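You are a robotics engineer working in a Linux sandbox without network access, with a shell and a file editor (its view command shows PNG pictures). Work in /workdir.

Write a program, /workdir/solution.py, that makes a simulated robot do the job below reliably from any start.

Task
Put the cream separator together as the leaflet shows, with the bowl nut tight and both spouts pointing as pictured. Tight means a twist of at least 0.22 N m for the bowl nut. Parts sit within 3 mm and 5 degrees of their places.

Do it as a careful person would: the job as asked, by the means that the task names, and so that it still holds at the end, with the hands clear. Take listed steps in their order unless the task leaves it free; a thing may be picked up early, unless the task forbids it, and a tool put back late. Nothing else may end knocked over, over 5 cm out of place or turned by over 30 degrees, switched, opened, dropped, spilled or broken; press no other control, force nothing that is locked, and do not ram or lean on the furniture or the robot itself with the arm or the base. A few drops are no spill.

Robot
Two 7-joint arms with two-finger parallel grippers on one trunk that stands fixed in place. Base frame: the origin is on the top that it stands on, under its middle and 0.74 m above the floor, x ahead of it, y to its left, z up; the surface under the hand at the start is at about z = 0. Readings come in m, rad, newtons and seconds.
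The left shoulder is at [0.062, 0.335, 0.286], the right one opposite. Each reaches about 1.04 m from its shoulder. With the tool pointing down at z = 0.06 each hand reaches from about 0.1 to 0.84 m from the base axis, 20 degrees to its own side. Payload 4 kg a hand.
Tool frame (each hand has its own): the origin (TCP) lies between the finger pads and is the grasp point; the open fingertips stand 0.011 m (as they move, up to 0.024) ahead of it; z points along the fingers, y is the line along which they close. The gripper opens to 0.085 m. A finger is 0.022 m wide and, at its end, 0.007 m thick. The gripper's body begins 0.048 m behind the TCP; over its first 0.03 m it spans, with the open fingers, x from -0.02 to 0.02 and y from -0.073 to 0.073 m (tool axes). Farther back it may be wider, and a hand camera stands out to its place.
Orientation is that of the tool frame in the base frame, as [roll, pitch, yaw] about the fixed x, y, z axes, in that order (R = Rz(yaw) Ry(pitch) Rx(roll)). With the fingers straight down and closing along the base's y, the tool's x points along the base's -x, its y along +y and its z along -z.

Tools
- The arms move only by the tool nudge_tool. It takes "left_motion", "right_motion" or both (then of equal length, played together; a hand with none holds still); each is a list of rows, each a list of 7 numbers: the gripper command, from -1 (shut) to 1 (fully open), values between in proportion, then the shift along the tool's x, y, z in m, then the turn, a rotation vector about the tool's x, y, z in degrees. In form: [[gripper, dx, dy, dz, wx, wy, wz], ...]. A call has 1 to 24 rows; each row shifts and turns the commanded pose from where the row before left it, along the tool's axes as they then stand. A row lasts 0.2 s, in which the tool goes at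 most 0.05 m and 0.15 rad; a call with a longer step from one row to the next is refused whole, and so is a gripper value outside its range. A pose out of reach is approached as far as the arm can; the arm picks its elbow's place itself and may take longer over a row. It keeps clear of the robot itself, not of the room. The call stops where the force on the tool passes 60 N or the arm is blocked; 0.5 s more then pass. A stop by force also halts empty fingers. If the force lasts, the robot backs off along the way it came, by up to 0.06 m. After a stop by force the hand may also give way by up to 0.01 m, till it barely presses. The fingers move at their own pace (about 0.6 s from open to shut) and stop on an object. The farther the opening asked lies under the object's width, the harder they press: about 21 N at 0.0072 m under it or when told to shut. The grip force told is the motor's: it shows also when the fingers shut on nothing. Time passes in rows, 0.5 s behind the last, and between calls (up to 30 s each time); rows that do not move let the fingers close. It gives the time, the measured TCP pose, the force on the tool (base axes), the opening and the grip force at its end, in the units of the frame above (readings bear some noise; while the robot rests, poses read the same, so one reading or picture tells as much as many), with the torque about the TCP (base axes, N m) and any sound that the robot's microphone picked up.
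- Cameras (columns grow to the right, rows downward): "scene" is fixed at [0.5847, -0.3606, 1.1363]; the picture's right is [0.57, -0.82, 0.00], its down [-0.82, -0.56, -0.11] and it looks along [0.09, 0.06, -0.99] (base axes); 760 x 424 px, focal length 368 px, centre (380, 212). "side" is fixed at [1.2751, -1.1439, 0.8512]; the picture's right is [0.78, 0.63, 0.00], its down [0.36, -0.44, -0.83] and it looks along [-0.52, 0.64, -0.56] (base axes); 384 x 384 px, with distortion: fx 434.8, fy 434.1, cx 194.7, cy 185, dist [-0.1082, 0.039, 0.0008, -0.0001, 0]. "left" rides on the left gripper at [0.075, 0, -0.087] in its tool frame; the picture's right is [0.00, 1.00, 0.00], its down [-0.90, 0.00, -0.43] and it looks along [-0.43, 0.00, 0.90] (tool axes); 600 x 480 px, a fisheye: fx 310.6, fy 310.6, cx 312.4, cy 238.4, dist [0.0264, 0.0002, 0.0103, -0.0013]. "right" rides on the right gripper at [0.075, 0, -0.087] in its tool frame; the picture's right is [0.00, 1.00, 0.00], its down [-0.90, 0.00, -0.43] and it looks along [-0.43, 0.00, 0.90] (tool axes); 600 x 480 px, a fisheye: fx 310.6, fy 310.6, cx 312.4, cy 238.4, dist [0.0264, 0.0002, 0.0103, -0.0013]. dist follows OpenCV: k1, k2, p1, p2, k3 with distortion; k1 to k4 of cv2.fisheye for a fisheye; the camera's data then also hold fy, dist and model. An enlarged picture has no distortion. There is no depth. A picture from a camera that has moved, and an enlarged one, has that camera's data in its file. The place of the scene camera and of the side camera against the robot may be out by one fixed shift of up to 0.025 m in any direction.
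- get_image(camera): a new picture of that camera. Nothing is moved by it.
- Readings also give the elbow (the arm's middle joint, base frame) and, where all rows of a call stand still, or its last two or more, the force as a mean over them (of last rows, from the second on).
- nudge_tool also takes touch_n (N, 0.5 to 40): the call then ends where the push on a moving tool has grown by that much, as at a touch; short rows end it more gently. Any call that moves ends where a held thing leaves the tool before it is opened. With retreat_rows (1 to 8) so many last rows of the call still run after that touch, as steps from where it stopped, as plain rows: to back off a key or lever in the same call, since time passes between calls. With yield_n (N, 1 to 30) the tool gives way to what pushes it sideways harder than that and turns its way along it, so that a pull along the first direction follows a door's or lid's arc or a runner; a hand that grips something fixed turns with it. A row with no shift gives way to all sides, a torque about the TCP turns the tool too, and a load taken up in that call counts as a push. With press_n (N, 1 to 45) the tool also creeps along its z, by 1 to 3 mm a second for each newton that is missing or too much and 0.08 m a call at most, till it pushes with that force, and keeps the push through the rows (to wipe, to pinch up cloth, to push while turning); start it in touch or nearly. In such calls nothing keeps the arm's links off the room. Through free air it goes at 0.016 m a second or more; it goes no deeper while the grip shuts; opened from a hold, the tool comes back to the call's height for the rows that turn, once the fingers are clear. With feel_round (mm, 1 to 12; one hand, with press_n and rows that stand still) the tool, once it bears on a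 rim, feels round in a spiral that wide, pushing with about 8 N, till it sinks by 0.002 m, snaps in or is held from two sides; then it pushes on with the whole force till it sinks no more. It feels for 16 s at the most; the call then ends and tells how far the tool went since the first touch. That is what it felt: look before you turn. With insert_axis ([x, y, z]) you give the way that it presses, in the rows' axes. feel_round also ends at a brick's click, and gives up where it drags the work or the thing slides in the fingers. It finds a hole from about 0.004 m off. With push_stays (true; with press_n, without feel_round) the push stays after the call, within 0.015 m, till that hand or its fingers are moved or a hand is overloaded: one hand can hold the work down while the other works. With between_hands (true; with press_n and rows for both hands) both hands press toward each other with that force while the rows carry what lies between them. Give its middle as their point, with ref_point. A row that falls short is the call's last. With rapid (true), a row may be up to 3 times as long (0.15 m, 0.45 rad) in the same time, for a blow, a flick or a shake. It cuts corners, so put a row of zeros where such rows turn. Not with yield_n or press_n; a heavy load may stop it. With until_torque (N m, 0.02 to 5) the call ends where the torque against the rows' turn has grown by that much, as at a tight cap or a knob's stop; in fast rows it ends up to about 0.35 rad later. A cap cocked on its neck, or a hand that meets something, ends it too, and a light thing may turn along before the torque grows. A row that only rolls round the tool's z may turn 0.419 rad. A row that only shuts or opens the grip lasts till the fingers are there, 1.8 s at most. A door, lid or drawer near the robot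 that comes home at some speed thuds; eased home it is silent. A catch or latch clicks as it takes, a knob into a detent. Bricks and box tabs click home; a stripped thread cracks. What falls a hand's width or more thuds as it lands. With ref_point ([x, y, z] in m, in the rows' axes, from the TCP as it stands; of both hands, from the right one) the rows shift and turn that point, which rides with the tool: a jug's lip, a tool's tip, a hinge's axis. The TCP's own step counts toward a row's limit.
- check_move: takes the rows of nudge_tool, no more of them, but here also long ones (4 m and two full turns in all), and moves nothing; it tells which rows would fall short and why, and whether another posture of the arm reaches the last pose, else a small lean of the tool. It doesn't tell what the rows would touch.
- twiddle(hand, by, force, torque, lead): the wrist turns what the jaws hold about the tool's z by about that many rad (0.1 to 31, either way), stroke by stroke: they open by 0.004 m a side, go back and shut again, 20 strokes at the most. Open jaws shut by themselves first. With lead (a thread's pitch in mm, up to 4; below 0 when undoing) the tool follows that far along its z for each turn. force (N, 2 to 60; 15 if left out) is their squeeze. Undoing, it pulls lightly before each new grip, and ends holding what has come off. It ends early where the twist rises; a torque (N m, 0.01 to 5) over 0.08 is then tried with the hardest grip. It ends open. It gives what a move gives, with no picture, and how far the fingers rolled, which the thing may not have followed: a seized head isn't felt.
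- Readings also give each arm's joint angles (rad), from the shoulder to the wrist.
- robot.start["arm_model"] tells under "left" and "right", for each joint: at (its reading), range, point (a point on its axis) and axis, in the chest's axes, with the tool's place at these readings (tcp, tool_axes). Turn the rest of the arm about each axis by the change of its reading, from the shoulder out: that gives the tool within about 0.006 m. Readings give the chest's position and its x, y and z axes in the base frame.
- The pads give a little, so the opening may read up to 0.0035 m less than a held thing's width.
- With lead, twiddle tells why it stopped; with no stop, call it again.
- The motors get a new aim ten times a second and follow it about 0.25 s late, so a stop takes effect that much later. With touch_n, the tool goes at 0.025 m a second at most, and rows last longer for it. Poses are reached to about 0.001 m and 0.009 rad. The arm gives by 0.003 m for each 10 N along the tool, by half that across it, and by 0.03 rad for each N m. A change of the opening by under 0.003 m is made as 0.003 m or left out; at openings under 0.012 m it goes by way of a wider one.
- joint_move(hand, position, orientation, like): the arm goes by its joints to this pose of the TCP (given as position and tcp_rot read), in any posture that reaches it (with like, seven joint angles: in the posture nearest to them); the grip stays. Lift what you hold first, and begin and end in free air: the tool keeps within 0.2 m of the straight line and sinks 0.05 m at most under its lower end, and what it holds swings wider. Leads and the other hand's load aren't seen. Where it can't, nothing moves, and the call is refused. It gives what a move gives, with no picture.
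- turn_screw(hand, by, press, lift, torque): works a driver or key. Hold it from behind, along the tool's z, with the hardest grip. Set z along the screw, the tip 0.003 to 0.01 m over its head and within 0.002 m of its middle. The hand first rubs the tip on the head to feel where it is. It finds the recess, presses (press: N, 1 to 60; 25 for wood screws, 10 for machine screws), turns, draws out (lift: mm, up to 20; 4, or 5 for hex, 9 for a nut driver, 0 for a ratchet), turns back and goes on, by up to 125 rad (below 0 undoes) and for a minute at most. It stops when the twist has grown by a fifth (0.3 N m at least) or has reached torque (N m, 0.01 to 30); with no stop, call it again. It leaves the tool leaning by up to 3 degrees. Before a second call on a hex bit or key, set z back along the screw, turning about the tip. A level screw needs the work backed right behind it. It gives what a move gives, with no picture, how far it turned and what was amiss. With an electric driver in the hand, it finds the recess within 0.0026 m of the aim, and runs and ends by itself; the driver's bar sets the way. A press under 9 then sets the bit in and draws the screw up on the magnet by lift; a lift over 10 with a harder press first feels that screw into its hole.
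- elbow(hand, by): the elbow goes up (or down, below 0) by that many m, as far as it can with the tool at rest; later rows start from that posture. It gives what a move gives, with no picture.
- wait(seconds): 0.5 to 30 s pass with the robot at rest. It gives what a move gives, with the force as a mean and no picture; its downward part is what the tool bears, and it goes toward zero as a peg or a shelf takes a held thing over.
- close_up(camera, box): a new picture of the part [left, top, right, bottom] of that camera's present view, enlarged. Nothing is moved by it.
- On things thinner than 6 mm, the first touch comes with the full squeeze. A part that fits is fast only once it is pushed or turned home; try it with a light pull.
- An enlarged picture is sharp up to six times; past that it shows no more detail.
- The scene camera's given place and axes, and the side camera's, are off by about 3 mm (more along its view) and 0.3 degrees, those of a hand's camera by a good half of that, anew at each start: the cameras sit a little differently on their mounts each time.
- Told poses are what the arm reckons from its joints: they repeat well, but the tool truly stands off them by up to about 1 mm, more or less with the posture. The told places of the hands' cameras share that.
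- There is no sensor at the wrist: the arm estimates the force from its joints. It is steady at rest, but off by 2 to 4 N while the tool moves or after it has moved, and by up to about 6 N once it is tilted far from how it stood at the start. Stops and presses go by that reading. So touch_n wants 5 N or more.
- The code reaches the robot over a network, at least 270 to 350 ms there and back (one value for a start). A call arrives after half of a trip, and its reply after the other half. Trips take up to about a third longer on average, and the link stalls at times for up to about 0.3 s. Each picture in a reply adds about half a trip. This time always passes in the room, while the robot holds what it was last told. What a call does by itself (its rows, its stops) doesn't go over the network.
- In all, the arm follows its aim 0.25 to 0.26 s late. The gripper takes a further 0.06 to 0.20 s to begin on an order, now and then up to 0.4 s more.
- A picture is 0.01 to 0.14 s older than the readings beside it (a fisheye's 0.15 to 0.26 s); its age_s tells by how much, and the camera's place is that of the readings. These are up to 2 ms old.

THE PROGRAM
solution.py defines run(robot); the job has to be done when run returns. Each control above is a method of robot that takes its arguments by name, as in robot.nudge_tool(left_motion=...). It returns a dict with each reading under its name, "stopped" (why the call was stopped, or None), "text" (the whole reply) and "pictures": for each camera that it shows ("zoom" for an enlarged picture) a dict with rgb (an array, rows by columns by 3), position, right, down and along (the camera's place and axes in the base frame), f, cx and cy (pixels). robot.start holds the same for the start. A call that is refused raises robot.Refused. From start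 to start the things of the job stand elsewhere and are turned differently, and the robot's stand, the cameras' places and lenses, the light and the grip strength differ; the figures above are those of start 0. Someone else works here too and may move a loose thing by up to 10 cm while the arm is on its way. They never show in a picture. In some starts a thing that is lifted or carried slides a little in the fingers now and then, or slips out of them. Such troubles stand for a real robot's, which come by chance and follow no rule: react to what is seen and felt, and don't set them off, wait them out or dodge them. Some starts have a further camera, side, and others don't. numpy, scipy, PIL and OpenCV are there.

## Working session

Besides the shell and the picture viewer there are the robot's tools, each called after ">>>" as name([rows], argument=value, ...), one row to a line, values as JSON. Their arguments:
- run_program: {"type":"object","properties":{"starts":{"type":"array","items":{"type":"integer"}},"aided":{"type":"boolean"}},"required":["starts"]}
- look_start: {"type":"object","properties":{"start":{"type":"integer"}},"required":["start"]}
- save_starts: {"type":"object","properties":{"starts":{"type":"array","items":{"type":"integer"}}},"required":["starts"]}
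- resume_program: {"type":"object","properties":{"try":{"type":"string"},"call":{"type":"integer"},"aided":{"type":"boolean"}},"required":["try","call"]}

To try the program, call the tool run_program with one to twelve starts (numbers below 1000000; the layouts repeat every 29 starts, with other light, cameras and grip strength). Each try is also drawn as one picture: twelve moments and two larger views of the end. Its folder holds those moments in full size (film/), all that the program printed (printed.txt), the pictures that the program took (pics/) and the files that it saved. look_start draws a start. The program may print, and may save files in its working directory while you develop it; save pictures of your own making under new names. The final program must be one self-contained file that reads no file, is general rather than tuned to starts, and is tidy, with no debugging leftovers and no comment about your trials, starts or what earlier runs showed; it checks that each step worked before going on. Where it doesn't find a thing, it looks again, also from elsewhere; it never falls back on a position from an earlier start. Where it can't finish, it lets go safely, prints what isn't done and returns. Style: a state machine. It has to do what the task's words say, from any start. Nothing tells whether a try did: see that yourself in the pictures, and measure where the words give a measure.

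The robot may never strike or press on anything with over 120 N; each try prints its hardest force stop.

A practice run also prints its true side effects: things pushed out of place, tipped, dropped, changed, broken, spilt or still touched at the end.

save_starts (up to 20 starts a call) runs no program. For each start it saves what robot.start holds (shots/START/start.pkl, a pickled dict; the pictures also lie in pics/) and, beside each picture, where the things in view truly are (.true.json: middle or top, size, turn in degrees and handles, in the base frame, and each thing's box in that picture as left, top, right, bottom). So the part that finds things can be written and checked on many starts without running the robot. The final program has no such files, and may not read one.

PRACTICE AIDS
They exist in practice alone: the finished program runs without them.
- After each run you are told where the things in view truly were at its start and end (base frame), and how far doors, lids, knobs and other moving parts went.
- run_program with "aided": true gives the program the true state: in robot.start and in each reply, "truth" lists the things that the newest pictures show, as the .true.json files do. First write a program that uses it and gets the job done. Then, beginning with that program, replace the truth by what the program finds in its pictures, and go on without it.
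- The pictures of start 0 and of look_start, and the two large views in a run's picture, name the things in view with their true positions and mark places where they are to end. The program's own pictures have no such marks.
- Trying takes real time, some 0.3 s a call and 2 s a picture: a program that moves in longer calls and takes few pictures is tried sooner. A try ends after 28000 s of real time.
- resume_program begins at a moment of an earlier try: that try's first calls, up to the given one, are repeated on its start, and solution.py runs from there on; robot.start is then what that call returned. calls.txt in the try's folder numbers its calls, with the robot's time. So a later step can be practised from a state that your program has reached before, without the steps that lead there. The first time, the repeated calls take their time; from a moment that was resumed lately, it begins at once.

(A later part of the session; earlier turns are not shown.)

```bash
cd /workdir && ls && wc -l src/*.py x/*.py && cat build.py && cat src/a_vision.py
```

```text
build.py
dev.py
geo1.py
geo2.pkl
geo2.py
geo3.pkl
geo3.py
geo4.py
lg.sh
lib0.py
mont.py
mounts.pkl
mountsL.pkl
pics
runs
shots
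show.py
solution.py
src
start0
t1.py
t10.py
t11.py
t2.py
t3.py
t4.py
t5.py
t6.py
t7.py
t8.py
t9.py
tune.py
v
vis0.py
x
xy1.pkl
  422 src/a_vision.py
  106 src/b_parts.py
  139 src/c_hand.py
   98 src/d_table.py
  407 src/e_job.py
   89 x/debug.py
   34 x/e1.py
   28 x/e2.py
   18 x/e3.py
   25 x/e4.py
   27 x/e5.py
   24 x/e6.py
   29 x/e7.py
    1 x/stop.py
 1447 total
import sys,glob,base64
src=''.join(open(f).read() for f in sorted(glob.glob('/workdir/src/[a-y]_*.py')))
for f in sys.argv[1:]:
    if '/snap/' in f: src+='\nSNAP = %r\n'%base64.b64encode(open(f,'rb').read())
    else: src+='\n\n'+open(f).read()
compile(src,'solution.py','exec')
open('/workdir/solution.py','w').write(src)
print(len(src.splitlines()),'lines')
"""Assembles the cream separator in the leaflet's order.

Every part is a body of revolution. It is found and measured by fitting its
circular edges to pictures of the hand cameras: where it lies, how it sits in
the fingers, and how it sits on the stand afterwards. Lengths are in metres,
except in the drawings of the parts, which are in millimetres.
"""
from collections import Counter
from dataclasses import dataclass, field, replace
from enum import Enum, auto

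import cv2
import numpy as np
from scipy import fft, ndimage
from scipy.spatial.transform import Rotation

MM = 1e-3
UP = np.array([0.0, 0.0, 1.0])


# ---------------------------------------------------------------- geometry

def unit(v):
    return v / np.linalg.norm(v, axis=-1, keepdims=True)


def wrap(angle, period=360.0):
    return (angle + period / 2) % period - period / 2


def heading(degrees):
    return np.array([np.cos(np.radians(degrees)), np.sin(np.radians(degrees)), 0.0])


def bearing(v):
    return float(np.degrees(np.arctan2(v[1], v[0])))


def turn(axis, degrees):
    return Rotation.from_rotvec(np.radians(degrees) * np.asarray(axis, float)).as_matrix()


def swing(a, b):
    """The smallest rotation that takes direction a to direction b."""
    axis = np.cross(a, b)
    size = np.linalg.norm(axis)
    if size < 1e-9:
        return np.eye(3) if a @ b > 0 else turn([1, 0, 0], 180)
    return Rotation.from_rotvec(axis / size * np.arctan2(size, a @ b)).as_matrix()


def at_height(p, z):
    return np.array([p[0], p[1], z])


def apart(a, b):
    """Distance of two points as seen from above."""
    return float(np.hypot(a[0] - b[0], a[1] - b[1]))


@dataclass
class Pose:
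    """Where a round part is: the middle of its foot, and its axis."""
    foot: np.ndarray
    axis: np.ndarray = field(default_factory=UP.copy)
    support: float = 0.0

    @property
    def tilt(self):
        return float(np.degrees(np.arccos(np.clip(self.axis[2], -1, 1))))

    def along(self, height):
        return self.foot + self.axis * height


class Shape:
    """Drawing of a round part: its cross-section, its circular edges (radius,
    height), its straight walls (radius, from, to) and patches of its colour."""
    CELL = 0.25 * MM

    def __init__(self, section, rings, walls=(), colour=None, patches=()):
        self.section = np.array(section, float) * MM
        self.rings = np.array(rings, float).reshape(-1, 2) * MM
        self.walls = np.array(walls, float).reshape(-1, 3) * MM
        self.patches = np.array(patches, float).reshape(-1, 2) * MM
        self.colour = colour
        self.radius, self.height = self.section.max(0)
        margin = 4
        mirrored = np.round(self.section / self.CELL).astype(np.int32) + margin
        mirrored[self.section[:, 0] == 0, 0] = 0
        solid = np.zeros(mirrored.max(0)[::-1] + margin, np.uint8)
        cv2.fillPoly(solid, [mirrored], 1)
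        self.solid = cv2.erode(solid, np.ones((5, 5), np.uint8))[margin:, margin:] > 0

    def hides(self, points, eye):
        """Which points the part's own body hides from the eye, all in the part's frame."""
        reach = np.arange(1.2 * MM, np.hypot(2 * self.radius, self.height), 0.6 * MM)
        q = points[:, None] + unit(eye - points)[:, None] * reach[None, :, None]
        rows, cols = self.solid.shape
        row = np.round(q[..., 2] / self.CELL).astype(int)
        col = np.minimum(np.round(np.hypot(q[..., 0], q[..., 1]) / self.CELL).astype(int), cols - 1)
        inside = (row >= 0) & (row < rows)
        return (self.solid[np.clip(row, 0, rows - 1), col] & inside).any(1)

    def outline(self, eye):
        """Points on the edges that the eye sees, with their directions, in the part's frame."""
        points, tangents = [], []
        for radius, z in self.rings:
            t = np.linspace(0, 2 * np.pi, int(28 + 1100 * radius), endpoint=False)
            points.append(np.stack([radius * np.cos(t), radius * np.sin(t), np.full_like(t, z)], 1))
            tangents.append(np.stack([-np.sin(t), np.cos(t), np.zeros_like(t)], 1))
        off = np.hypot(eye[0], eye[1])
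        for radius, low, high in self.walls:
            if off > 1.3 * radius:
                z = np.linspace(low, high, int(4 + (high - low) / (4 * MM)))
                for side in (-1, 1):
                    t = np.arctan2(eye[1], eye[0]) + side * np.arccos(radius / off)
                    points.append(np.stack([np.full_like(z, radius * np.cos(t)),
                                            np.full_like(z, radius * np.sin(t)), z], 1))
                    tangents.append(np.tile(UP, (len(z), 1)))
        points, tangents = np.concatenate(points), np.concatenate(tangents)
        seen = ~self.hides(points, eye)
        return points[seen], tangents[seen]


def in_boxes(points, eye, boxes):
    """Which points have one of the boxes (low corner, high corner) between them and the eye."""
    hit = np.zeros(len(points), bool)
    ray = points - eye
    ray = np.where(np.abs(ray) < 1e-9, 1e-9, ray)
    for low, high in boxes:
        a, b = (low - eye) / ray, (high - eye) / ray
        enter, leave = np.minimum(a, b).max(1), np.maximum(a, b).min(1)
        hit |= (enter < leave) & (enter < 1) & (leave > 0)
    return hit


# ------------------------------------------------------------------ vision

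def sample(image, uv):
    grid = uv.reshape(-1, uv.shape[-2], 2).astype(np.float32)
    values = cv2.remap(image, grid, None, cv2.INTER_LINEAR, borderMode=cv2.BORDER_CONSTANT)
    return values.reshape(*uv.shape[:-1], -1)


def gradients(rgb, blur):
    soft = cv2.GaussianBlur(np.sqrt(rgb.astype(np.float32) + 8), (0, 0), blur)
    return cv2.Sobel(soft, -1, 1, 0) / 8, cv2.Sobel(soft, -1, 0, 1) / 8


def grain(gx, gy, contrast):
    """Direction of the edge at each pixel as a doubled angle, at most 1 in size."""
    xx, yy, xy = (gx * gx).sum(-1), (gy * gy).sum(-1), (gx * gy).sum(-1)
    return ((xx - yy + 2j * xy) / (xx + yy + contrast ** 2)).astype(np.complex64)


class Camera:
    """Projection of a picture, with the camera's place corrected by its measured mount."""

    def __init__(self, picture, mount):
        told = Rotation.from_matrix(np.array([picture[k] for k in ("right", "down", "along")]).T)
        self.eye = np.asarray(picture["position"]) + told.apply(mount[:3])
        self.axes = (told * Rotation.from_rotvec(mount[3:])).as_matrix()
        self.focus = np.array([picture["f"], picture.get("fy", picture["f"])])
        self.centre = np.array([picture["cx"], picture["cy"]])
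        self.fisheye = picture["dist"] if picture.get("model") == "fisheye" else None
        self.size = np.array(picture["rgb"].shape[1::-1])

    def pixels(self, points):
        q = (points - self.eye) @ self.axes
        if self.fisheye is None:
            return self.centre + self.focus * q[..., :2] / np.maximum(q[..., 2:], 1e-3)
        off = np.linalg.norm(q[..., :2], axis=-1, keepdims=True) + 1e-12
        angle = np.arctan2(off, q[..., 2:])
        bent = angle * (1 + sum(k * angle ** (2 * i + 2) for i, k in enumerate(self.fisheye)))
        return self.centre + self.focus * q[..., :2] / off * bent

    def shows(self, points, margin=4):
        uv = self.pixels(points)
        return ((uv > margin) & (uv < self.size - 1 - margin)).all(-1)


class View(Camera):
    """An enlarged picture in which parts are searched and measured."""

    def __init__(self, picture, mount, blocked=None):
        super().__init__(picture, mount)
        self.rgb = picture["rgb"]
        self.blocked = blocked or (lambda points, eye: np.zeros(len(points), bool))
        self.gx, self.gy = gradients(self.rgb, 1.0)
        half = cv2.resize(self.rgb, None, fx=0.5, fy=0.5, interpolation=cv2.INTER_AREA)
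        self.coarse = ndimage.gaussian_filter(grain(*gradients(half, 0.7), 0.22), 0.8)
        self._plan = None

    def scale(self, point):
        """Pixels to the metre at a point."""
        return self.focus[0] / max((point - self.eye) @ self.axes[:, 2], 0.02)

    def edges_of(self, shape, pose, behind=()):
        """The part's edge points and directions that should show in the picture."""
        frame = swing(UP, pose.axis)
        points, tangents = shape.outline((self.eye - pose.foot) @ frame)
        points, tangents = pose.foot + points @ frame.T, tangents @ frame.T
        seen = self.clear(points, behind)
        return points[seen], tangents[seen]

    def clear(self, points, behind=()):
        seen = self.shows(points) & ~self.blocked(points, self.eye)
        for shape, pose in behind:
            frame = swing(UP, pose.axis)
            local, eye = (points - pose.foot) @ frame, (self.eye - pose.foot) @ frame
            sight = unit(eye - local)
            skip = np.maximum(-local[:, 2:], 0) / np.maximum(sight[:, 2:], 0.2)
            seen &= ~shape.hides(local + sight * skip, eye)
        return seen

    def normals(self, points, tangents):
        uv = self.pixels(points)
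        along = unit(self.pixels(points + 0.1 * MM * tangents) - uv + 1e-12)
        return uv, along[:, ::-1] * [1, -1]

    def nearest_edges(self, uv, normal, window):
        """Signed distance from each pixel along its normal to the likeliest edge; nan if none."""
        steps = np.arange(-window - 1, window + 1.01, 0.5)
        line = uv[:, None] + steps[None, :, None] * normal[:, None]
        gx, gy = sample(self.gx, line), sample(self.gy, line)
        nx, ny = normal[:, None, :1], normal[:, None, 1:]
        across = np.linalg.norm(gx * nx + gy * ny, axis=-1)
        clean = (across - 2 * np.linalg.norm(gy * nx - gx * ny, axis=-1))[:, 1:-1]
        peak = (across[:, 1:-1] >= across[:, :-2]) & (across[:, 1:-1] > across[:, 2:]) & (clean > 0.07)
        merit = np.where(peak, np.tanh(clean / 0.3) * np.exp(-1.2 * (steps[1:-1] / window) ** 2), 0)
        row, best = np.arange(len(uv)), merit.argmax(1) + 1
        a, b, c = across[row, best - 1], across[row, best], across[row, best + 1]
        offset = steps[best] + 0.25 * (a - c) / np.minimum(a - 2 * b + c, -1e-9)
        return np.where(merit.max(1) > 0, offset, np.nan)

    def support(self, points, tangents):
        """Share of the points that lie on an edge of the picture."""
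        if len(points) < 12:
            return 0.0
        slack = float(np.clip(0.2 * MM * self.scale(points.mean(0)), 0.9, 2.0))
        return float(np.mean(np.abs(self.nearest_edges(*self.normals(points, tangents), 2.5)) < slack))

    def slide(self, shape, pose, reach, behind):
        """Shifts a pose across the line of sight to where its edges match best."""
        points, tangents = self.edges_of(shape, pose, behind)
        if len(points) < 20:
            return -1.0, pose
        uv, normal = self.normals(points, tangents)
        scale = self.scale(points.mean(0))
        span = int(reach * scale / 2) + 1
        padded = np.pad(self.coarse, span + 1)
        total = np.zeros((2 * span + 1,) * 2, np.complex64)
        wanted = ((normal[:, 0] - 1j * normal[:, 1]) ** 2).astype(np.complex64)
        for (u, v), direction in zip(np.round((uv - 0.5) / 2).astype(int) + 1, wanted):
            total += padded[v:v + 2 * span + 1, u:u + 2 * span + 1] * direction
        v, u = np.unravel_index(total.real.argmax(), total.shape)
        shift = self.axes[:, :2] @ (np.array([u, v]) - span) * 2 / scale
        return total.real[v, u] / (len(uv) + 20), replace(pose, foot=pose.foot + shift)

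    def refine(self, shape, pose, prior, slack, lean, behind):
        """Gauss-Newton fit of a pose to the nearest edges. The prior holds the
        height to within slack (m) and the axis to within lean (degrees)."""
        foot, axis = pose.foot.copy(), pose.axis.copy()
        for window in (7, 5, 4, 3, 2.5, 2.5):
            points, tangents = self.edges_of(shape, Pose(foot, axis), behind)
            if len(points) < 20:
                return Pose(foot, axis)
            uv, normal = self.normals(points, tangents)
            offset = self.nearest_edges(uv, normal, window)
            found = np.isfinite(offset)
            if found.sum() < 12:
                return Pose(foot, axis)
            points, uv, normal, offset = points[found], uv[found], normal[found], offset[found]
            pivots = swing(UP, axis)[:, :2].T
            motions = [*np.eye(3)] + [np.cross(pivot, points - foot) for pivot in pivots]
            slope = np.stack([((self.pixels(points + 1e-5 * m) - uv) * normal).sum(1) / 1e-5 for m in motions], 1)
            stiff = np.array([1 / 0.02, 1 / 0.02, 1 / slack] + [1 / np.radians(lean)] * 2) ** 2
            pull = np.array([0, 0, prior.foot[2] - foot[2], *(pivots @ np.cross(axis, prior.axis))])
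            step = np.zeros(5)
            for _ in range(4):
                weight = 0.3 / (1 + ((offset - slope @ step) / (0.25 * window)) ** 2)
                step = np.linalg.solve(slope.T @ (slope * weight[:, None]) + np.diag(stiff),
                                       slope.T @ (weight * offset) + stiff * pull)
            foot = foot + step[:3]
            axis = Rotation.from_rotvec(step[3:] @ pivots).apply(axis)
        pose = Pose(foot, axis)
        return replace(pose, support=self.support(*self.edges_of(shape, pose, behind)))

    def fit(self, shape, guesses, reach=5 * MM, depth=5 * MM, slack=5 * MM, lean=1.0, behind=()):
        """The best pose within reach (across the sight) and depth (along it) of any guess."""
        tried = []
        for guess in guesses:
            middle = guess.along(shape.rings[:, 1].mean())
            distance = np.linalg.norm(middle - self.eye)
            pitch = 3.0 * distance / (shape.rings[:, 0].max() * self.scale(middle))
            for k in range(-int(depth / pitch + 0.5), int(depth / pitch + 0.5) + 1):
                moved = replace(guess, foot=guess.foot + k * pitch * unit(middle - self.eye))
                tried.append((*self.slide(shape, moved, reach, behind), guess))
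        tried.sort(key=lambda t: -t[0])
        poses = [self.refine(shape, pose, guess, slack, lean, behind) for _, pose, guess in tried[:3]]
        return max(poses, key=lambda pose: pose.support)

    def best_turn(self, lines, pose, angles, behind=()):
        """Of the angles about the pose's axis, the one at which the lines (pairs of
        points in the part's frame, or a function of the eye that gives them) show
        best as edges, and the share of them that does."""
        merits = []
        for angle in angles:
            points, tangents = self.lines_at(lines, pose, angle, behind)
            if len(points) < 12:
                merits.append(0.0)
                continue
            offset = self.nearest_edges(*self.normals(points, tangents), 4.0)
            merits.append(np.nansum(np.exp(-(offset / 2.5) ** 2)) / (len(points) + 10))
        return float(angles[int(np.argmax(merits))]), float(max(merits))

    def lines_at(self, lines, pose, angle, behind=()):
        frame = swing(UP, pose.axis) @ turn(UP, angle)
        if callable(lines):
            lines = lines((self.eye - pose.foot) @ frame)
        lines = pose.foot + lines @ frame.T
        share = np.linspace(0, 1, 14)[None, :, None]
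        points = (lines[:, :1] * (1 - share) + lines[:, 1:] * share).reshape(-1, 3)
        tangents = np.repeat(unit(lines[:, 1] - lines[:, 0]), share.size, 0)
        seen = self.clear(points, behind)
        return points[seen], tangents[seen]

    def square_turn(self, centre, axes, radius):
        """Angle (degrees, from the first axis) of the square within the radius of a point,
        in the plane of the first two axes, and how clearly it shows (0 to 1)."""
        x, y = np.meshgrid(*[np.linspace(-radius, radius, 64)] * 2)
        patch = sample(self.rgb, self.pixels(centre + np.dstack([x, y]) @ axes[:, :2].T))
        gx, gy = gradients(patch, 1.3)
        edges = (grain(gx, gy, 0.5) ** 2)[np.hypot(x, y) < radius * 0.95]
        total = edges.sum()
        return float(np.degrees(np.angle(total)) / 4), float(abs(total) / np.abs(edges).sum())

    def tint(self, shape, pose):
        """Median colour of the part's patches: red to green, blue to green, and brightness (logs)."""
        t = np.linspace(0, 2 * np.pi, 36, endpoint=False)
        local = np.concatenate([np.stack([r * np.cos(t), r * np.sin(t), np.full_like(t, z)], 1)
                                for r, z in shape.patches])
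        frame = swing(UP, pose.axis)
        points = pose.foot + local @ frame.T
        points = points[~shape.hides(local, (self.eye - pose.foot) @ frame) & self.clear(points)]
        if len(points) < 5:
            return None
        return log_colour(sample(self.rgb, self.pixels(points)))

    def circles(self, radius):
        """How well a level circle of this radius (on the table's plane) shows around each place."""
        if self._plan is None:
            corners = np.array([[0, 0], [1, 0], [0, 1], [1, 1]]) * self.size
            rays = np.c_[(corners - self.centre) / self.focus, np.ones(4)] @ self.axes.T
            ground = (self.eye + rays * self.eye[2] / np.maximum(-rays[:, 2:], 0.5))[:, :2]
            origin = ground.min(0)
            nx, ny = np.ceil((ground.max(0) - origin) / MM).astype(int)
            grid = np.dstack([*np.meshgrid(np.arange(nx), np.arange(ny)), np.zeros((ny, nx))]) * MM
            grid[..., :2] += origin
            soft = cv2.GaussianBlur(self.rgb, (0, 0), max(0.4 * MM * self.scale(grid[ny // 2, nx // 2]), 0.3))
            edges = grain(*gradients(sample(soft, self.pixels(grid)), 0.6), 0.3) * self.shows(grid, 6)
            size = [fft.next_fast_len(n + 110) for n in (ny, nx)]
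            self._plan = origin, grid, fft.fft2(edges, size), {}
        origin, grid, spectrum, known = self._plan
        key = round(radius / (0.5 * MM))
        if key not in known:
            dy, dx = (fft.fftfreq(n, 1 / n).astype(np.float32) for n in spectrum.shape)
            spoke = dx[None] + 1j * dy[:, None]
            band = np.exp(-((np.abs(spoke) - key / 2) / 0.9) ** 2)
            kernel = band * np.conj(spoke) ** 2 / (np.abs(spoke) ** 2 + 1e-6) / band.sum()
            known[key] = fft.ifft2(spectrum * fft.fft2(kernel)).real[:grid.shape[0], :grid.shape[1]].copy()
        return known[key]

    def search(self, shape, levels, count, upright=True):
        """Poses that fit the part anywhere in the picture, standing at one of the levels."""
        self.circles(shape.radius)
        origin, grid = self._plan[:2]
        axis = UP if upright else -UP
        peaks = []
        for level in levels:
            foot_z = level if upright else level + shape.height
            total, weights = 0.0, 0.0
            for radius, z in shape.rings:
                t = np.linspace(0, 2 * np.pi, 12, endpoint=False)
                ring = np.stack([radius * np.cos(t), radius * np.sin(t), np.full_like(t, z)], 1)
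                weight = np.sqrt(radius) * np.mean(~shape.hides(ring, np.array([0.06, 0, 0.3 * axis[2]])))
                grown = self.eye[2] / (self.eye[2] - foot_z - z * axis[2])
                seen_at = (self.eye[:2] + (grid[..., :2] - self.eye[:2]) * grown - origin) / MM
                total = total + weight * sample(self.circles(radius * grown), seen_at)[..., 0]
                weights += weight
            total /= weights
            for v, u in np.argwhere((total == ndimage.maximum_filter(total, 15)) & (total > 0.1)):
                peaks.append((total[v, u], Pose(at_height(grid[v, u], foot_z), axis)))
        poses, taken = [], []
        for _, guess in sorted(peaks, key=lambda peak: -peak[0]):
            if len(taken) < count and sum(apart(guess.foot, other) < 10 * MM for other in taken) < 1:
                taken.append(guess.foot)
                same = [p for _, p in peaks if apart(p.foot, guess.foot) < 10 * MM]
                poses.append(self.fit(shape, same, reach=2 * MM, depth=0, slack=1.5 * MM))
        return sorted(poses, key=lambda pose: -pose.support)


def log_colour(rgb):
    r, g, b = np.log(rgb.reshape(-1, 3).astype(float) + 6).T
    return np.array([np.median(r - g), np.median(b - g), np.median(g)])


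def solve_mount(sightings, height):
    """The camera's shift and turn on its mount that makes sightings (view, point) of one
    point agree, and the worst disagreement left. The point is known to be at a height."""
    slopes, misses = [], []
    for view, point in sightings:
        sight = unit(point - view.eye)
        weight = (np.eye(3) - 0.7 * np.outer(sight, sight)) / (0.2 * MM)
        swung = np.cross(view.axes.T, point - view.eye).T
        slopes.append(weight @ np.c_[view.axes, swung, -np.eye(3)])
        misses.append(-weight @ point)
    prior = np.diag([1 / (2 * MM)] * 3 + [1 / 0.003] * 3 + [0, 0, 1 / (0.5 * MM)])
    slope, miss = np.vstack([*slopes, prior]), np.concatenate([*misses, prior[:, 8] * height])
    solution = np.linalg.lstsq(slope, miss, rcond=None)[0]
    return solution[:6], np.abs(slope @ solution - miss)[:-9].max() * 0.2 * MM
```

```bash
cd /workdir && cat src/b_parts.py src/c_hand.py src/d_table.py
```

```text
# ------------------------------------------------------------------- parts

def vessel(height, inside):
    """Cross-section of a part with a skirt, that stacks on the rim of the one below."""
    return [(55, 0), (58, 0), (58, 12), (53.8, 12), (53.8, height), (51.8, height), *inside, (55, 10)]


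STAND = Shape([(0, 60), (54, 60), (54, 81.5), (48.8, 81.5), (48.8, 70), (12, 70), (12, 75.5), (0, 75.5)],
              rings=[(53.6, 81.5), (48.8, 81.5), (11.8, 75.5)], colour="red", patches=[(30, 70), (51, 81.5)])
BOTTOM = Shape([(0, 0), (31, 0), (31, 7), (25, 7), (25, 14), (23.5, 15), (8, 15), (8, 85), (6.4, 87), (0, 87)],
               rings=[(30.6, 7), (23.4, 15.2), (25, 14), (6.4, 86.8), (31, 1)], walls=[(8, 22, 72)],
               colour="steel", patches=[(17, 15)])
GASKET = Shape([(25.7, 0), (30.5, 0), (30.5, 4), (25.7, 4)],
               rings=[(30.4, 3.5), (26, 3.4), (25.6, 0.6), (30.4, 0.6)], colour="black", patches=[(28.2, 4)])
DISTRIBUTOR = Shape([(8.6, 0), (23.5, 0), (23.5, 2), (14, 12.4), (10.8, 12.4), (10.8, 42.5), (9.6, 44.5), (8.6, 44.5)],
                    rings=[(23.4, 2.2), (14, 12.4), (8.6, 44.4), (9.6, 44.5)], walls=[(10.8, 16, 40)],
                    colour="brass", patches=[(19, 7)])
DISC = Shape([(22, 0), (24.5, 0), (24.5, 1.7), (14.4, 12), (11.4, 12), (11.4, 10.5)],
             rings=[(24.4, 1.7), (14.4, 12), (11.4, 12)], colour="steel", patches=[(19.5, 6.8)])
COPPER = Shape([(22, 0), (24.5, 0), (24.5, 2), (14.5, 12.5), (14.5, 24.7), (11.4, 24.7), (11.4, 10.5)],
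               rings=[(24.4, 2), (14.4, 24.7), (11.4, 24.7)], colour="copper", patches=[(19.5, 7.3)])
HOOD = Shape([(26, 0), (30, 0), (30, 34), (18.6, 47.6), (18.6, 57.4), (8.6, 57.4), (8.6, 54), (15, 54), (15, 46),
              (26, 33)],
             rings=[(8.6, 57.4), (17.8, 57.4), (29.8, 33.8), (29.8, 0.8)], walls=[(29.9, 4, 30)],
             colour="steel", patches=[(13, 57.4), (24, 41.2)])
NUT = Shape([(8.4, 0), (17, 0), (17, 13), (15.8, 14.2), (8.4, 14.2)],
            rings=[(8.45, 14.1), (15.9, 14.1), (8.4, 0.3), (16.9, 1.2)], colour="brass", patches=[(12, 14.2)])
SKIM = Shape(vessel(46, [(51.8, 13), (38, 13), (34.7, 30.3), (32.8, 30.3), (35, 10)]),
             rings=[(51.7, 46), (53.6, 46), (34.7, 30.3), (32.8, 30.2), (57.5, 11.9)],
             colour="blue", patches=[(44, 13), (51.8, 38)])
CREAM = Shape(vessel(60, [(51.6, 12), (36, 12), (24, 34.8), (21.8, 34.8), (34, 10)]),
              rings=[(51.6, 60.2), (53.4, 60.2), (24, 34.8), (21.8, 34.6), (57.6, 2)],
              colour="cream", patches=[(44, 12), (51.6, 50)])
CHAMBER = Shape(vessel(36, [(51.8, 11.5), (26, 11.5), (26, 15.3), (24, 15.3), (24, 11.5), (3.7, 11.5), (3.7, 10)]),
                rings=[(52, 35.5), (53.4, 36), (3.7, 11), (24.1, 15.2), (25.8, 15.1), (57, 13.9)],
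                colour="steel", patches=[(38, 11.5)])
FLOAT = Shape([(0, 0), (22, 0), (22, 11), (6, 11), (6, 23), (0, 23)],
              rings=[(21.7, 11), (5.9, 22), (21.9, 3)], walls=[(6, 13, 21)], colour="white", patches=[(15, 11)])
TANK = Shape([(55, 0), (58, 0), (58, 12), (76.5, 35), (76.5, 69.6), (73.5, 69.6), (73.5, 36), (54, 11.5), (10.2, 11.5),
              (10.2, 31), (8, 31), (6, 25), (6, 10), (55, 10)],
             rings=[(73.5, 69.6), (76.5, 69.6), (54, 11.5), (10.2, 31), (8, 31)], colour="steel", patches=[(35, 11.5)])
PLUG = Shape([(0, 0), (5, 0), (5, 63), (11, 63), (11, 77), (8, 80), (0, 80)],
             rings=[(10.8, 76.2), (10.7, 62.8)], walls=[(11, 64, 75), (5, 22, 55)], colour="black", patches=[(5, 80)])

# Straight edges of the stand's base plate, with its front (away from the crank) along x.
PLATE = np.array([[(61.7, -62, 7), (61.7, 62, 7)], [(56, 67.8, 7), (-78, 67.8, 7)], [(56, -67.8, 7), (-78, -67.8, 7)],
                  [(-84, -62, 7), (-84, -45, 7)], [(-84, 62, 7), (-84, 45, 7)]]) * MM
GEARS = np.array([(x, y, 100) for x in (-55, -70, -85) for y in (-42, -20, 0, 20, 42)]
                 + [(x, y, 95) for x in (-95, -120, -150) for y in (-45, 0, 45)]) * MM
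TUBE = np.array([(62, 0, 20.5), (104, 0, 14.5)]) * MM
TUBE_RADIUS = 7.1 * MM


def tube_edges(eye):
    """The two sides of a spout's tube as the eye sees them, with the tube along x."""
    side = unit(np.cross(TUBE[1] - TUBE[0], eye - TUBE[0])) * TUBE_RADIUS
    return np.array([TUBE + side, TUBE - side])


COLOURS = {
    "red": lambda red, blue, light: red > 0.45,
    "copper": lambda red, blue, light: red > 0.35 and blue < -0.3,
    "brass": lambda red, blue, light: blue < -0.25,
    "steel": lambda red, blue, light: red < 0.45 and blue > -0.7,
    "white": lambda red, blue, light: red < 0.4 and blue > -0.5 and light > 4.2,
    "cream": lambda red, blue, light: red < 0.4 and blue < -0.1,
    "blue": lambda red, blue, light: blue > red + 0.1,
    "black": lambda red, blue, light: red < 0.45 and blue > -0.6 and light < 4.9,
}


@dataclass(frozen=True)
class Step:
    """One picture of the leaflet. Heights are those of the part's foot above the table, in mm."""
    name: str
    shape: Shape
    seat: float             # where it ends
    gate: float = 0.0       # where it begins to fit closely
    guide: Shape = STAND    # what it is centred on
    width: float = 0.0      # thickness between the pads
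    tips: float = 0.0       # height of the fingertips above its foot
    wall: float = 0.0       # radius of the wall, for a part that is taken by its wall
    lean: float = 0.0       # degrees by which the hand leans to pass the bowl's post
    tube: float = None      # degrees from the stand's front to the spout's tube
    drop: float = None      # where it is let go, if the hand can't take it all the way down


BASE = Step("stand", STAND, 0)
LOOSENING = Step("gasket", GASKET, 83, width=61, tips=-2.5)
STEPS = [
    Step("bowl bottom", BOTTOM, 76.3, 96, width=16, tips=28),
    Step("gasket", GASKET, 83, 92, width=5.5, tips=-1.5, wall=27.7, lean=-50, drop=93.3),
    Step("distributor", DISTRIBUTOR, 90.8, 163, width=21.6, tips=17),
    *[Step(f"cone disc {n + 1}", DISC, 94 + 3 * n, 125, width=49, tips=-3) for n in range(6)],
    Step("top disc", COPPER, 111, 125, width=29, tips=14.5),
    Step("hood", HOOD, 86.5, 125, width=60, tips=18),
    Step("bowl nut", NUT, 144, 163, width=34, tips=3),
    Step("skim milk spout", SKIM, 71.5, 82, width=2, tips=34, wall=52.7, tube=-55),
    Step("cream spout", CREAM, 107.5, 118, SKIM, width=2, tips=42, wall=52.5, tube=55),
    Step("float chamber", CHAMBER, 157.5, 168, CREAM, width=2, tips=19, wall=52.7),
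    Step("float", FLOAT, 169, 174, CHAMBER, width=12, tips=13),
    Step("tank", TANK, 183.5, 194, CHAMBER, width=3, tips=46, wall=75),
    Step("plug", PLUG, 195, 215, TANK, width=22, tips=60),
]


# ------------------------------------------------------------------- hands

DOWN = np.diag([-1.0, 1.0, -1.0])
FULLY_OPEN = 85 * MM
PAD_WIDTH = 22 * MM
CAMERA_IN_TOOL = np.array([0.075, 0.0, -0.087])


def attitude(yaw, lean=0.0):
    """Tool axes with the fingers down and the camera facing yaw; lean raises the camera's gaze."""
    return turn(UP, yaw) @ DOWN @ turn([0, 1, 0], -lean)


def tip_and_yaw(axes):
    """Tool axes as a tipping of the fingers (rotation vector) and a yaw within the wrist's range."""
    tip = swing(-UP, axes[:, 2])
    return Rotation.from_matrix(tip).as_rotvec(), wrap(bearing(-(tip.T @ axes)[:, 0]) - 137) + 137


def fingertips(width):
    """How far the fingertips stand ahead of the TCP at an opening."""
    return np.interp(width / MM, [16, 34, 49, 61, 85], [24.0, 23.0, 21.0, 18.4, 11.0]) * MM


def gripper_boxes(width):
    """The gripper at an opening as boxes in the tool's frame."""
    w, tip = width / 2 / MM, fingertips(width) / MM
    one_side = [((-11, w, tip - 38), (11, w + 8, tip)),
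                ((-14, w, tip - 46), (14, w + 22, tip - 34)),
                ((-18, w, tip - 62), (18, w + 33, tip - 44)),
                ((-20, 0, -110), (20, 62 + w / 4, tip - 68))]
    boxes = one_side + [((a, -e, c), (d, -b, f)) for (a, b, c), (d, e, f) in one_side]
    return np.array(boxes + [((-45, -45, -340), (45, 45, -76)), ((60, -16, -110), (92, 16, -72))]) * MM


class Interrupted(Exception):
    """A move ended early."""


class Hand:
    """One arm with its gripper and its camera."""

    def __init__(self, robot, side):
        self.robot, self.side = robot, side
        self.mount = np.zeros(6)
        self.lens = robot.start["pictures"][side]
        self.read(robot.start)
        self.lens_axes = self.axes.T @ np.array([self.lens[k] for k in ("right", "down", "along")]).T
        self.opening = FULLY_OPEN

    def read(self, reply):
        self.place = np.array(reply[f"{self.side}_position"], float)
        self.axes = Rotation.from_euler("xyz", reply[f"{self.side}_tcp_rot"]).as_matrix()
        self.width = reply[f"{self.side}_width"]
        self.force = np.array(reply[f"{self.side}_ft_force"], float)
        self.torque = np.array(reply[f"{self.side}_wrist_torque"], float)
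        self.joints = np.array(reply[f"{self.side}_joint angles"], float)
        self.reply = reply
        return reply["stopped"] if "stopped" in reply else None

    @property
    def yaw(self):
        return tip_and_yaw(self.axes)[1]

    def row(self, shift=(0, 0, 0), rotation=(0, 0, 0)):
        return [float(np.clip(2 * self.opening / FULLY_OPEN - 1, -1, 1)), *map(float, shift), *map(float, rotation)]

    def rows(self, stops, pace):
        """Rows that lead through the stops (place, axes) at up to pace metres a row."""
        rows, place, axes = [], self.place, self.axes
        for goal, goal_axes in stops:
            start, (tip, yaw), (goal_tip, goal_yaw) = place, tip_and_yaw(axes), tip_and_yaw(goal_axes)
            angle = np.hypot(np.radians(goal_yaw - yaw), np.linalg.norm(goal_tip - tip))
            count = int(max(np.linalg.norm(goal - place) / pace, angle / 0.12)) + 1
            for share in np.arange(1, count + 1) / count:
                next_place = start + share * (goal - start)
                next_axes = (Rotation.from_rotvec(tip + share * (goal_tip - tip)).as_matrix()
                             @ attitude(yaw + share * (goal_yaw - yaw)))
                rows.append(self.row((next_place - place) @ axes,
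                                     Rotation.from_matrix(axes.T @ next_axes).as_rotvec(degrees=True)))
                place, axes = next_place, next_axes
        return rows

    def play(self, rows, **options):
        """Plays rows; gives the reason if they were stopped."""
        for first in range(0, len(rows), 24):
            stop = self.read(self.robot.nudge_tool(**{f"{self.side}_motion": rows[first:first + 24]}, **options))
            if stop:
                return stop
        return None

    def travel(self, *stops, pace=0.04):
        """Moves through free air."""
        stop = self.play(self.rows(stops, pace) + [self.row()])
        if stop:
            raise Interrupted(stop)

    def settle(self, place, axes, within=0.35 * MM):
        """Moves to a pose and corrects until the readings are there."""
        for _ in range(4):
            twist = Rotation.from_matrix(self.axes.T @ axes).magnitude()
            if np.linalg.norm(place - self.place) < within and twist < 0.012:
                break
            self.travel((place, axes), pace=0.02)

    def feel(self, place, pace=3 * MM, force=6.0):
        """Moves to a place unless it touches something; tells whether it did."""
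        return bool(self.play(self.rows([(place, self.axes)], pace), touch_n=force))

    def grip(self, opening):
        self.opening = float(np.clip(opening, 0, FULLY_OPEN))
        self.play([self.row()])

    def rest(self, seconds=0.5):
        self.read(self.robot.wait(seconds=seconds))

    def stance(self, target, axes, distance, slant=15.0):
        """The place from which the camera sees the target at a distance, slant degrees off the tool's z."""
        return target - axes @ (CAMERA_IN_TOOL + distance * turn([0, 1, 0], -slant) @ UP)

    def picture(self, centre, radius):
        """An enlarged picture of what lies within the radius of a point."""
        right, down, along = (self.axes @ self.lens_axes).T
        camera = Camera({**self.lens, "position": self.place + self.axes @ CAMERA_IN_TOOL,
                         "right": right, "down": down, "along": along}, self.mount)
        uv = camera.pixels(centre + radius * np.vstack([camera.axes.T[:2], -camera.axes.T[:2]]))
        side = int(np.clip(np.ptp(uv, axis=0).max(), 90, camera.size.min()))
        corner = np.clip((uv.min(0) + uv.max(0) - side) / 2, 0, camera.size - side).astype(int)
        reply = self.robot.close_up(camera=self.side, box=[*corner.tolist(), *(corner + side).tolist()])
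        return reply["pictures"]["zoom"]

    def view(self, centre, radius):
        picture = self.picture(centre, radius)
        place, axes, boxes = self.place, self.axes, gripper_boxes(self.width)[[0, 1, 4, 5]]
        boxes += np.array([-1.5 * MM, 1.5 * MM])[:, None]
        return View(picture, self.mount,
                    lambda points, eye: in_boxes((points - place) @ axes, (eye - place) @ axes, boxes))


# ------------------------------------------------------------------- table

LEVELS = np.array([0.0, 10.0, 22.5]) * MM   # the table, the trays, the pegs
SHAPES = {step.shape: sum(other.shape is step.shape for other in STEPS) or 1 for step in [BASE, *STEPS]}


@dataclass(eq=False)
class Part:
    """A part that has been seen. Its turn is the bearing of a spout's tube or of the stand's front."""
    shape: Shape
    pose: Pose
    turn: float = 0.0

    @property
    def middle(self):
        return self.pose.along(self.shape.height / 2)

    @property
    def extent(self):
        """Radius about its axis within which all of it lies."""
        return TUBE[1, 0] + TUBE_RADIUS if self.shape in (SKIM, CREAM) else self.shape.radius

    def points(self):
        """Points all over it."""
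        t = np.linspace(0, 2 * np.pi, int(12 + 600 * self.shape.radius), endpoint=False)
        rings = [np.stack([r * np.cos(t), r * np.sin(t), np.full_like(t, z)], 1) for r, z in self.shape.section]
        if self.shape is STAND:
            rings.append(GEARS)
        if self.shape in (SKIM, CREAM):
            rings += [np.linspace(*TUBE, 8) + np.array([0.003, y, TUBE_RADIUS]) for y in (-TUBE_RADIUS, TUBE_RADIUS)]
        return self.pose.foot + np.vstack(rings) @ (swing(UP, self.pose.axis) @ turn(UP, self.turn)).T


def credit(view, shape, pose):
    """How well a picture bears out a part at a pose: its edges' support, less for a wrong colour
    and for a part that shows only in part."""
    frame = swing(UP, pose.axis)
    points = pose.foot + shape.outline((view.eye - pose.foot) @ frame)[0] @ frame.T
    tint = view.tint(shape, pose)
    coloured = tint is not None and COLOURS[shape.colour](*tint)
    return pose.support * min(1.0, view.clear(points).mean() + 0.25) * (1.0 if coloured else 0.6)


def measure_turn(view, part, behind=()):
    """Measures the bearing of a spout's tube or of the stand's front; tells whether it showed."""
    lines = PLATE if part.shape is STAND else tube_edges
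    behind = [(part.shape, part.pose), *behind]
    rough, _ = view.best_turn(lines, part.pose, np.arange(0, 360, 1.5), behind)
    if part.shape is STAND:
        back = np.linspace((-76, -55, 7), (-76, 55, 7), 12) * MM
        rough = max((rough, rough + 180), key=lambda angle: log_colour(
            sample(view.rgb, view.pixels(part.pose.foot + back @ turn(UP, angle).T)))[0])
    angle, share = view.best_turn(lines, part.pose, rough + np.arange(-3, 3.1, 0.25), behind)
    if share > 0.3:
        part.turn = wrap(angle)
    return share > 0.3


def recognise(views, wanted, known):
    """The wanted parts (shape: count) that the pictures show, clear of the known ones and of each other."""
    candidates = []
    for shape, count in wanted.items():
        for view in views:
            for pose in view.search(shape, LEVELS[:1] if shape is STAND else LEVELS, 2 + min(count, 6)):
                candidates.append((credit(view, shape, pose), Part(shape, pose), view))
    found = []
    for merit, part, view in sorted(candidates, key=lambda c: -c[0]):
        taken = sum(other.shape is part.shape for other in found)
        free = all(apart(part.middle, other.middle) > 0.75 * max(part.shape.radius, other.shape.radius) + 5 * MM
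                   for other in [*known, *found])
        if merit > 0.5 and free and taken < wanted[part.shape]:
            if part.shape in (STAND, SKIM, CREAM):
                measure_turn(view, part)
            found.append(part)
    return found


def clearance(points, place, axes, opening):
    """The least gap between the points and a gripper that comes straight down to a pose."""
    points = points[np.hypot(*(points - place + 0.1 * axes[:, 2])[:, :2].T) < 0.2]
    gaps = [1.0]
    for drop in np.arange(0, 0.081, 0.02):
        local = (points - place - drop * UP) @ axes
        for low, high in gripper_boxes(opening):
            outside = np.maximum(low - local, local - high)
            gap = np.linalg.norm(np.maximum(outside, 0), axis=1) + np.minimum(outside.max(1), 0)
            gaps.append(gap.min(initial=1.0))
    return min(gaps)


def headroom(points, start, end, radius):
    """The height above which something of this radius, under a gripper, passes from start to end."""
    way = (end - start)[:2]
    share = np.clip((points - start)[:, :2] @ way / max(way @ way, 1e-9), 0, 1)
    off = np.linalg.norm((points - start)[:, :2] - share[:, None] * way, axis=1)
    return float(np.max(points[:, 2] - 1.5 * np.maximum(off - radius, 0), initial=0.04))
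```

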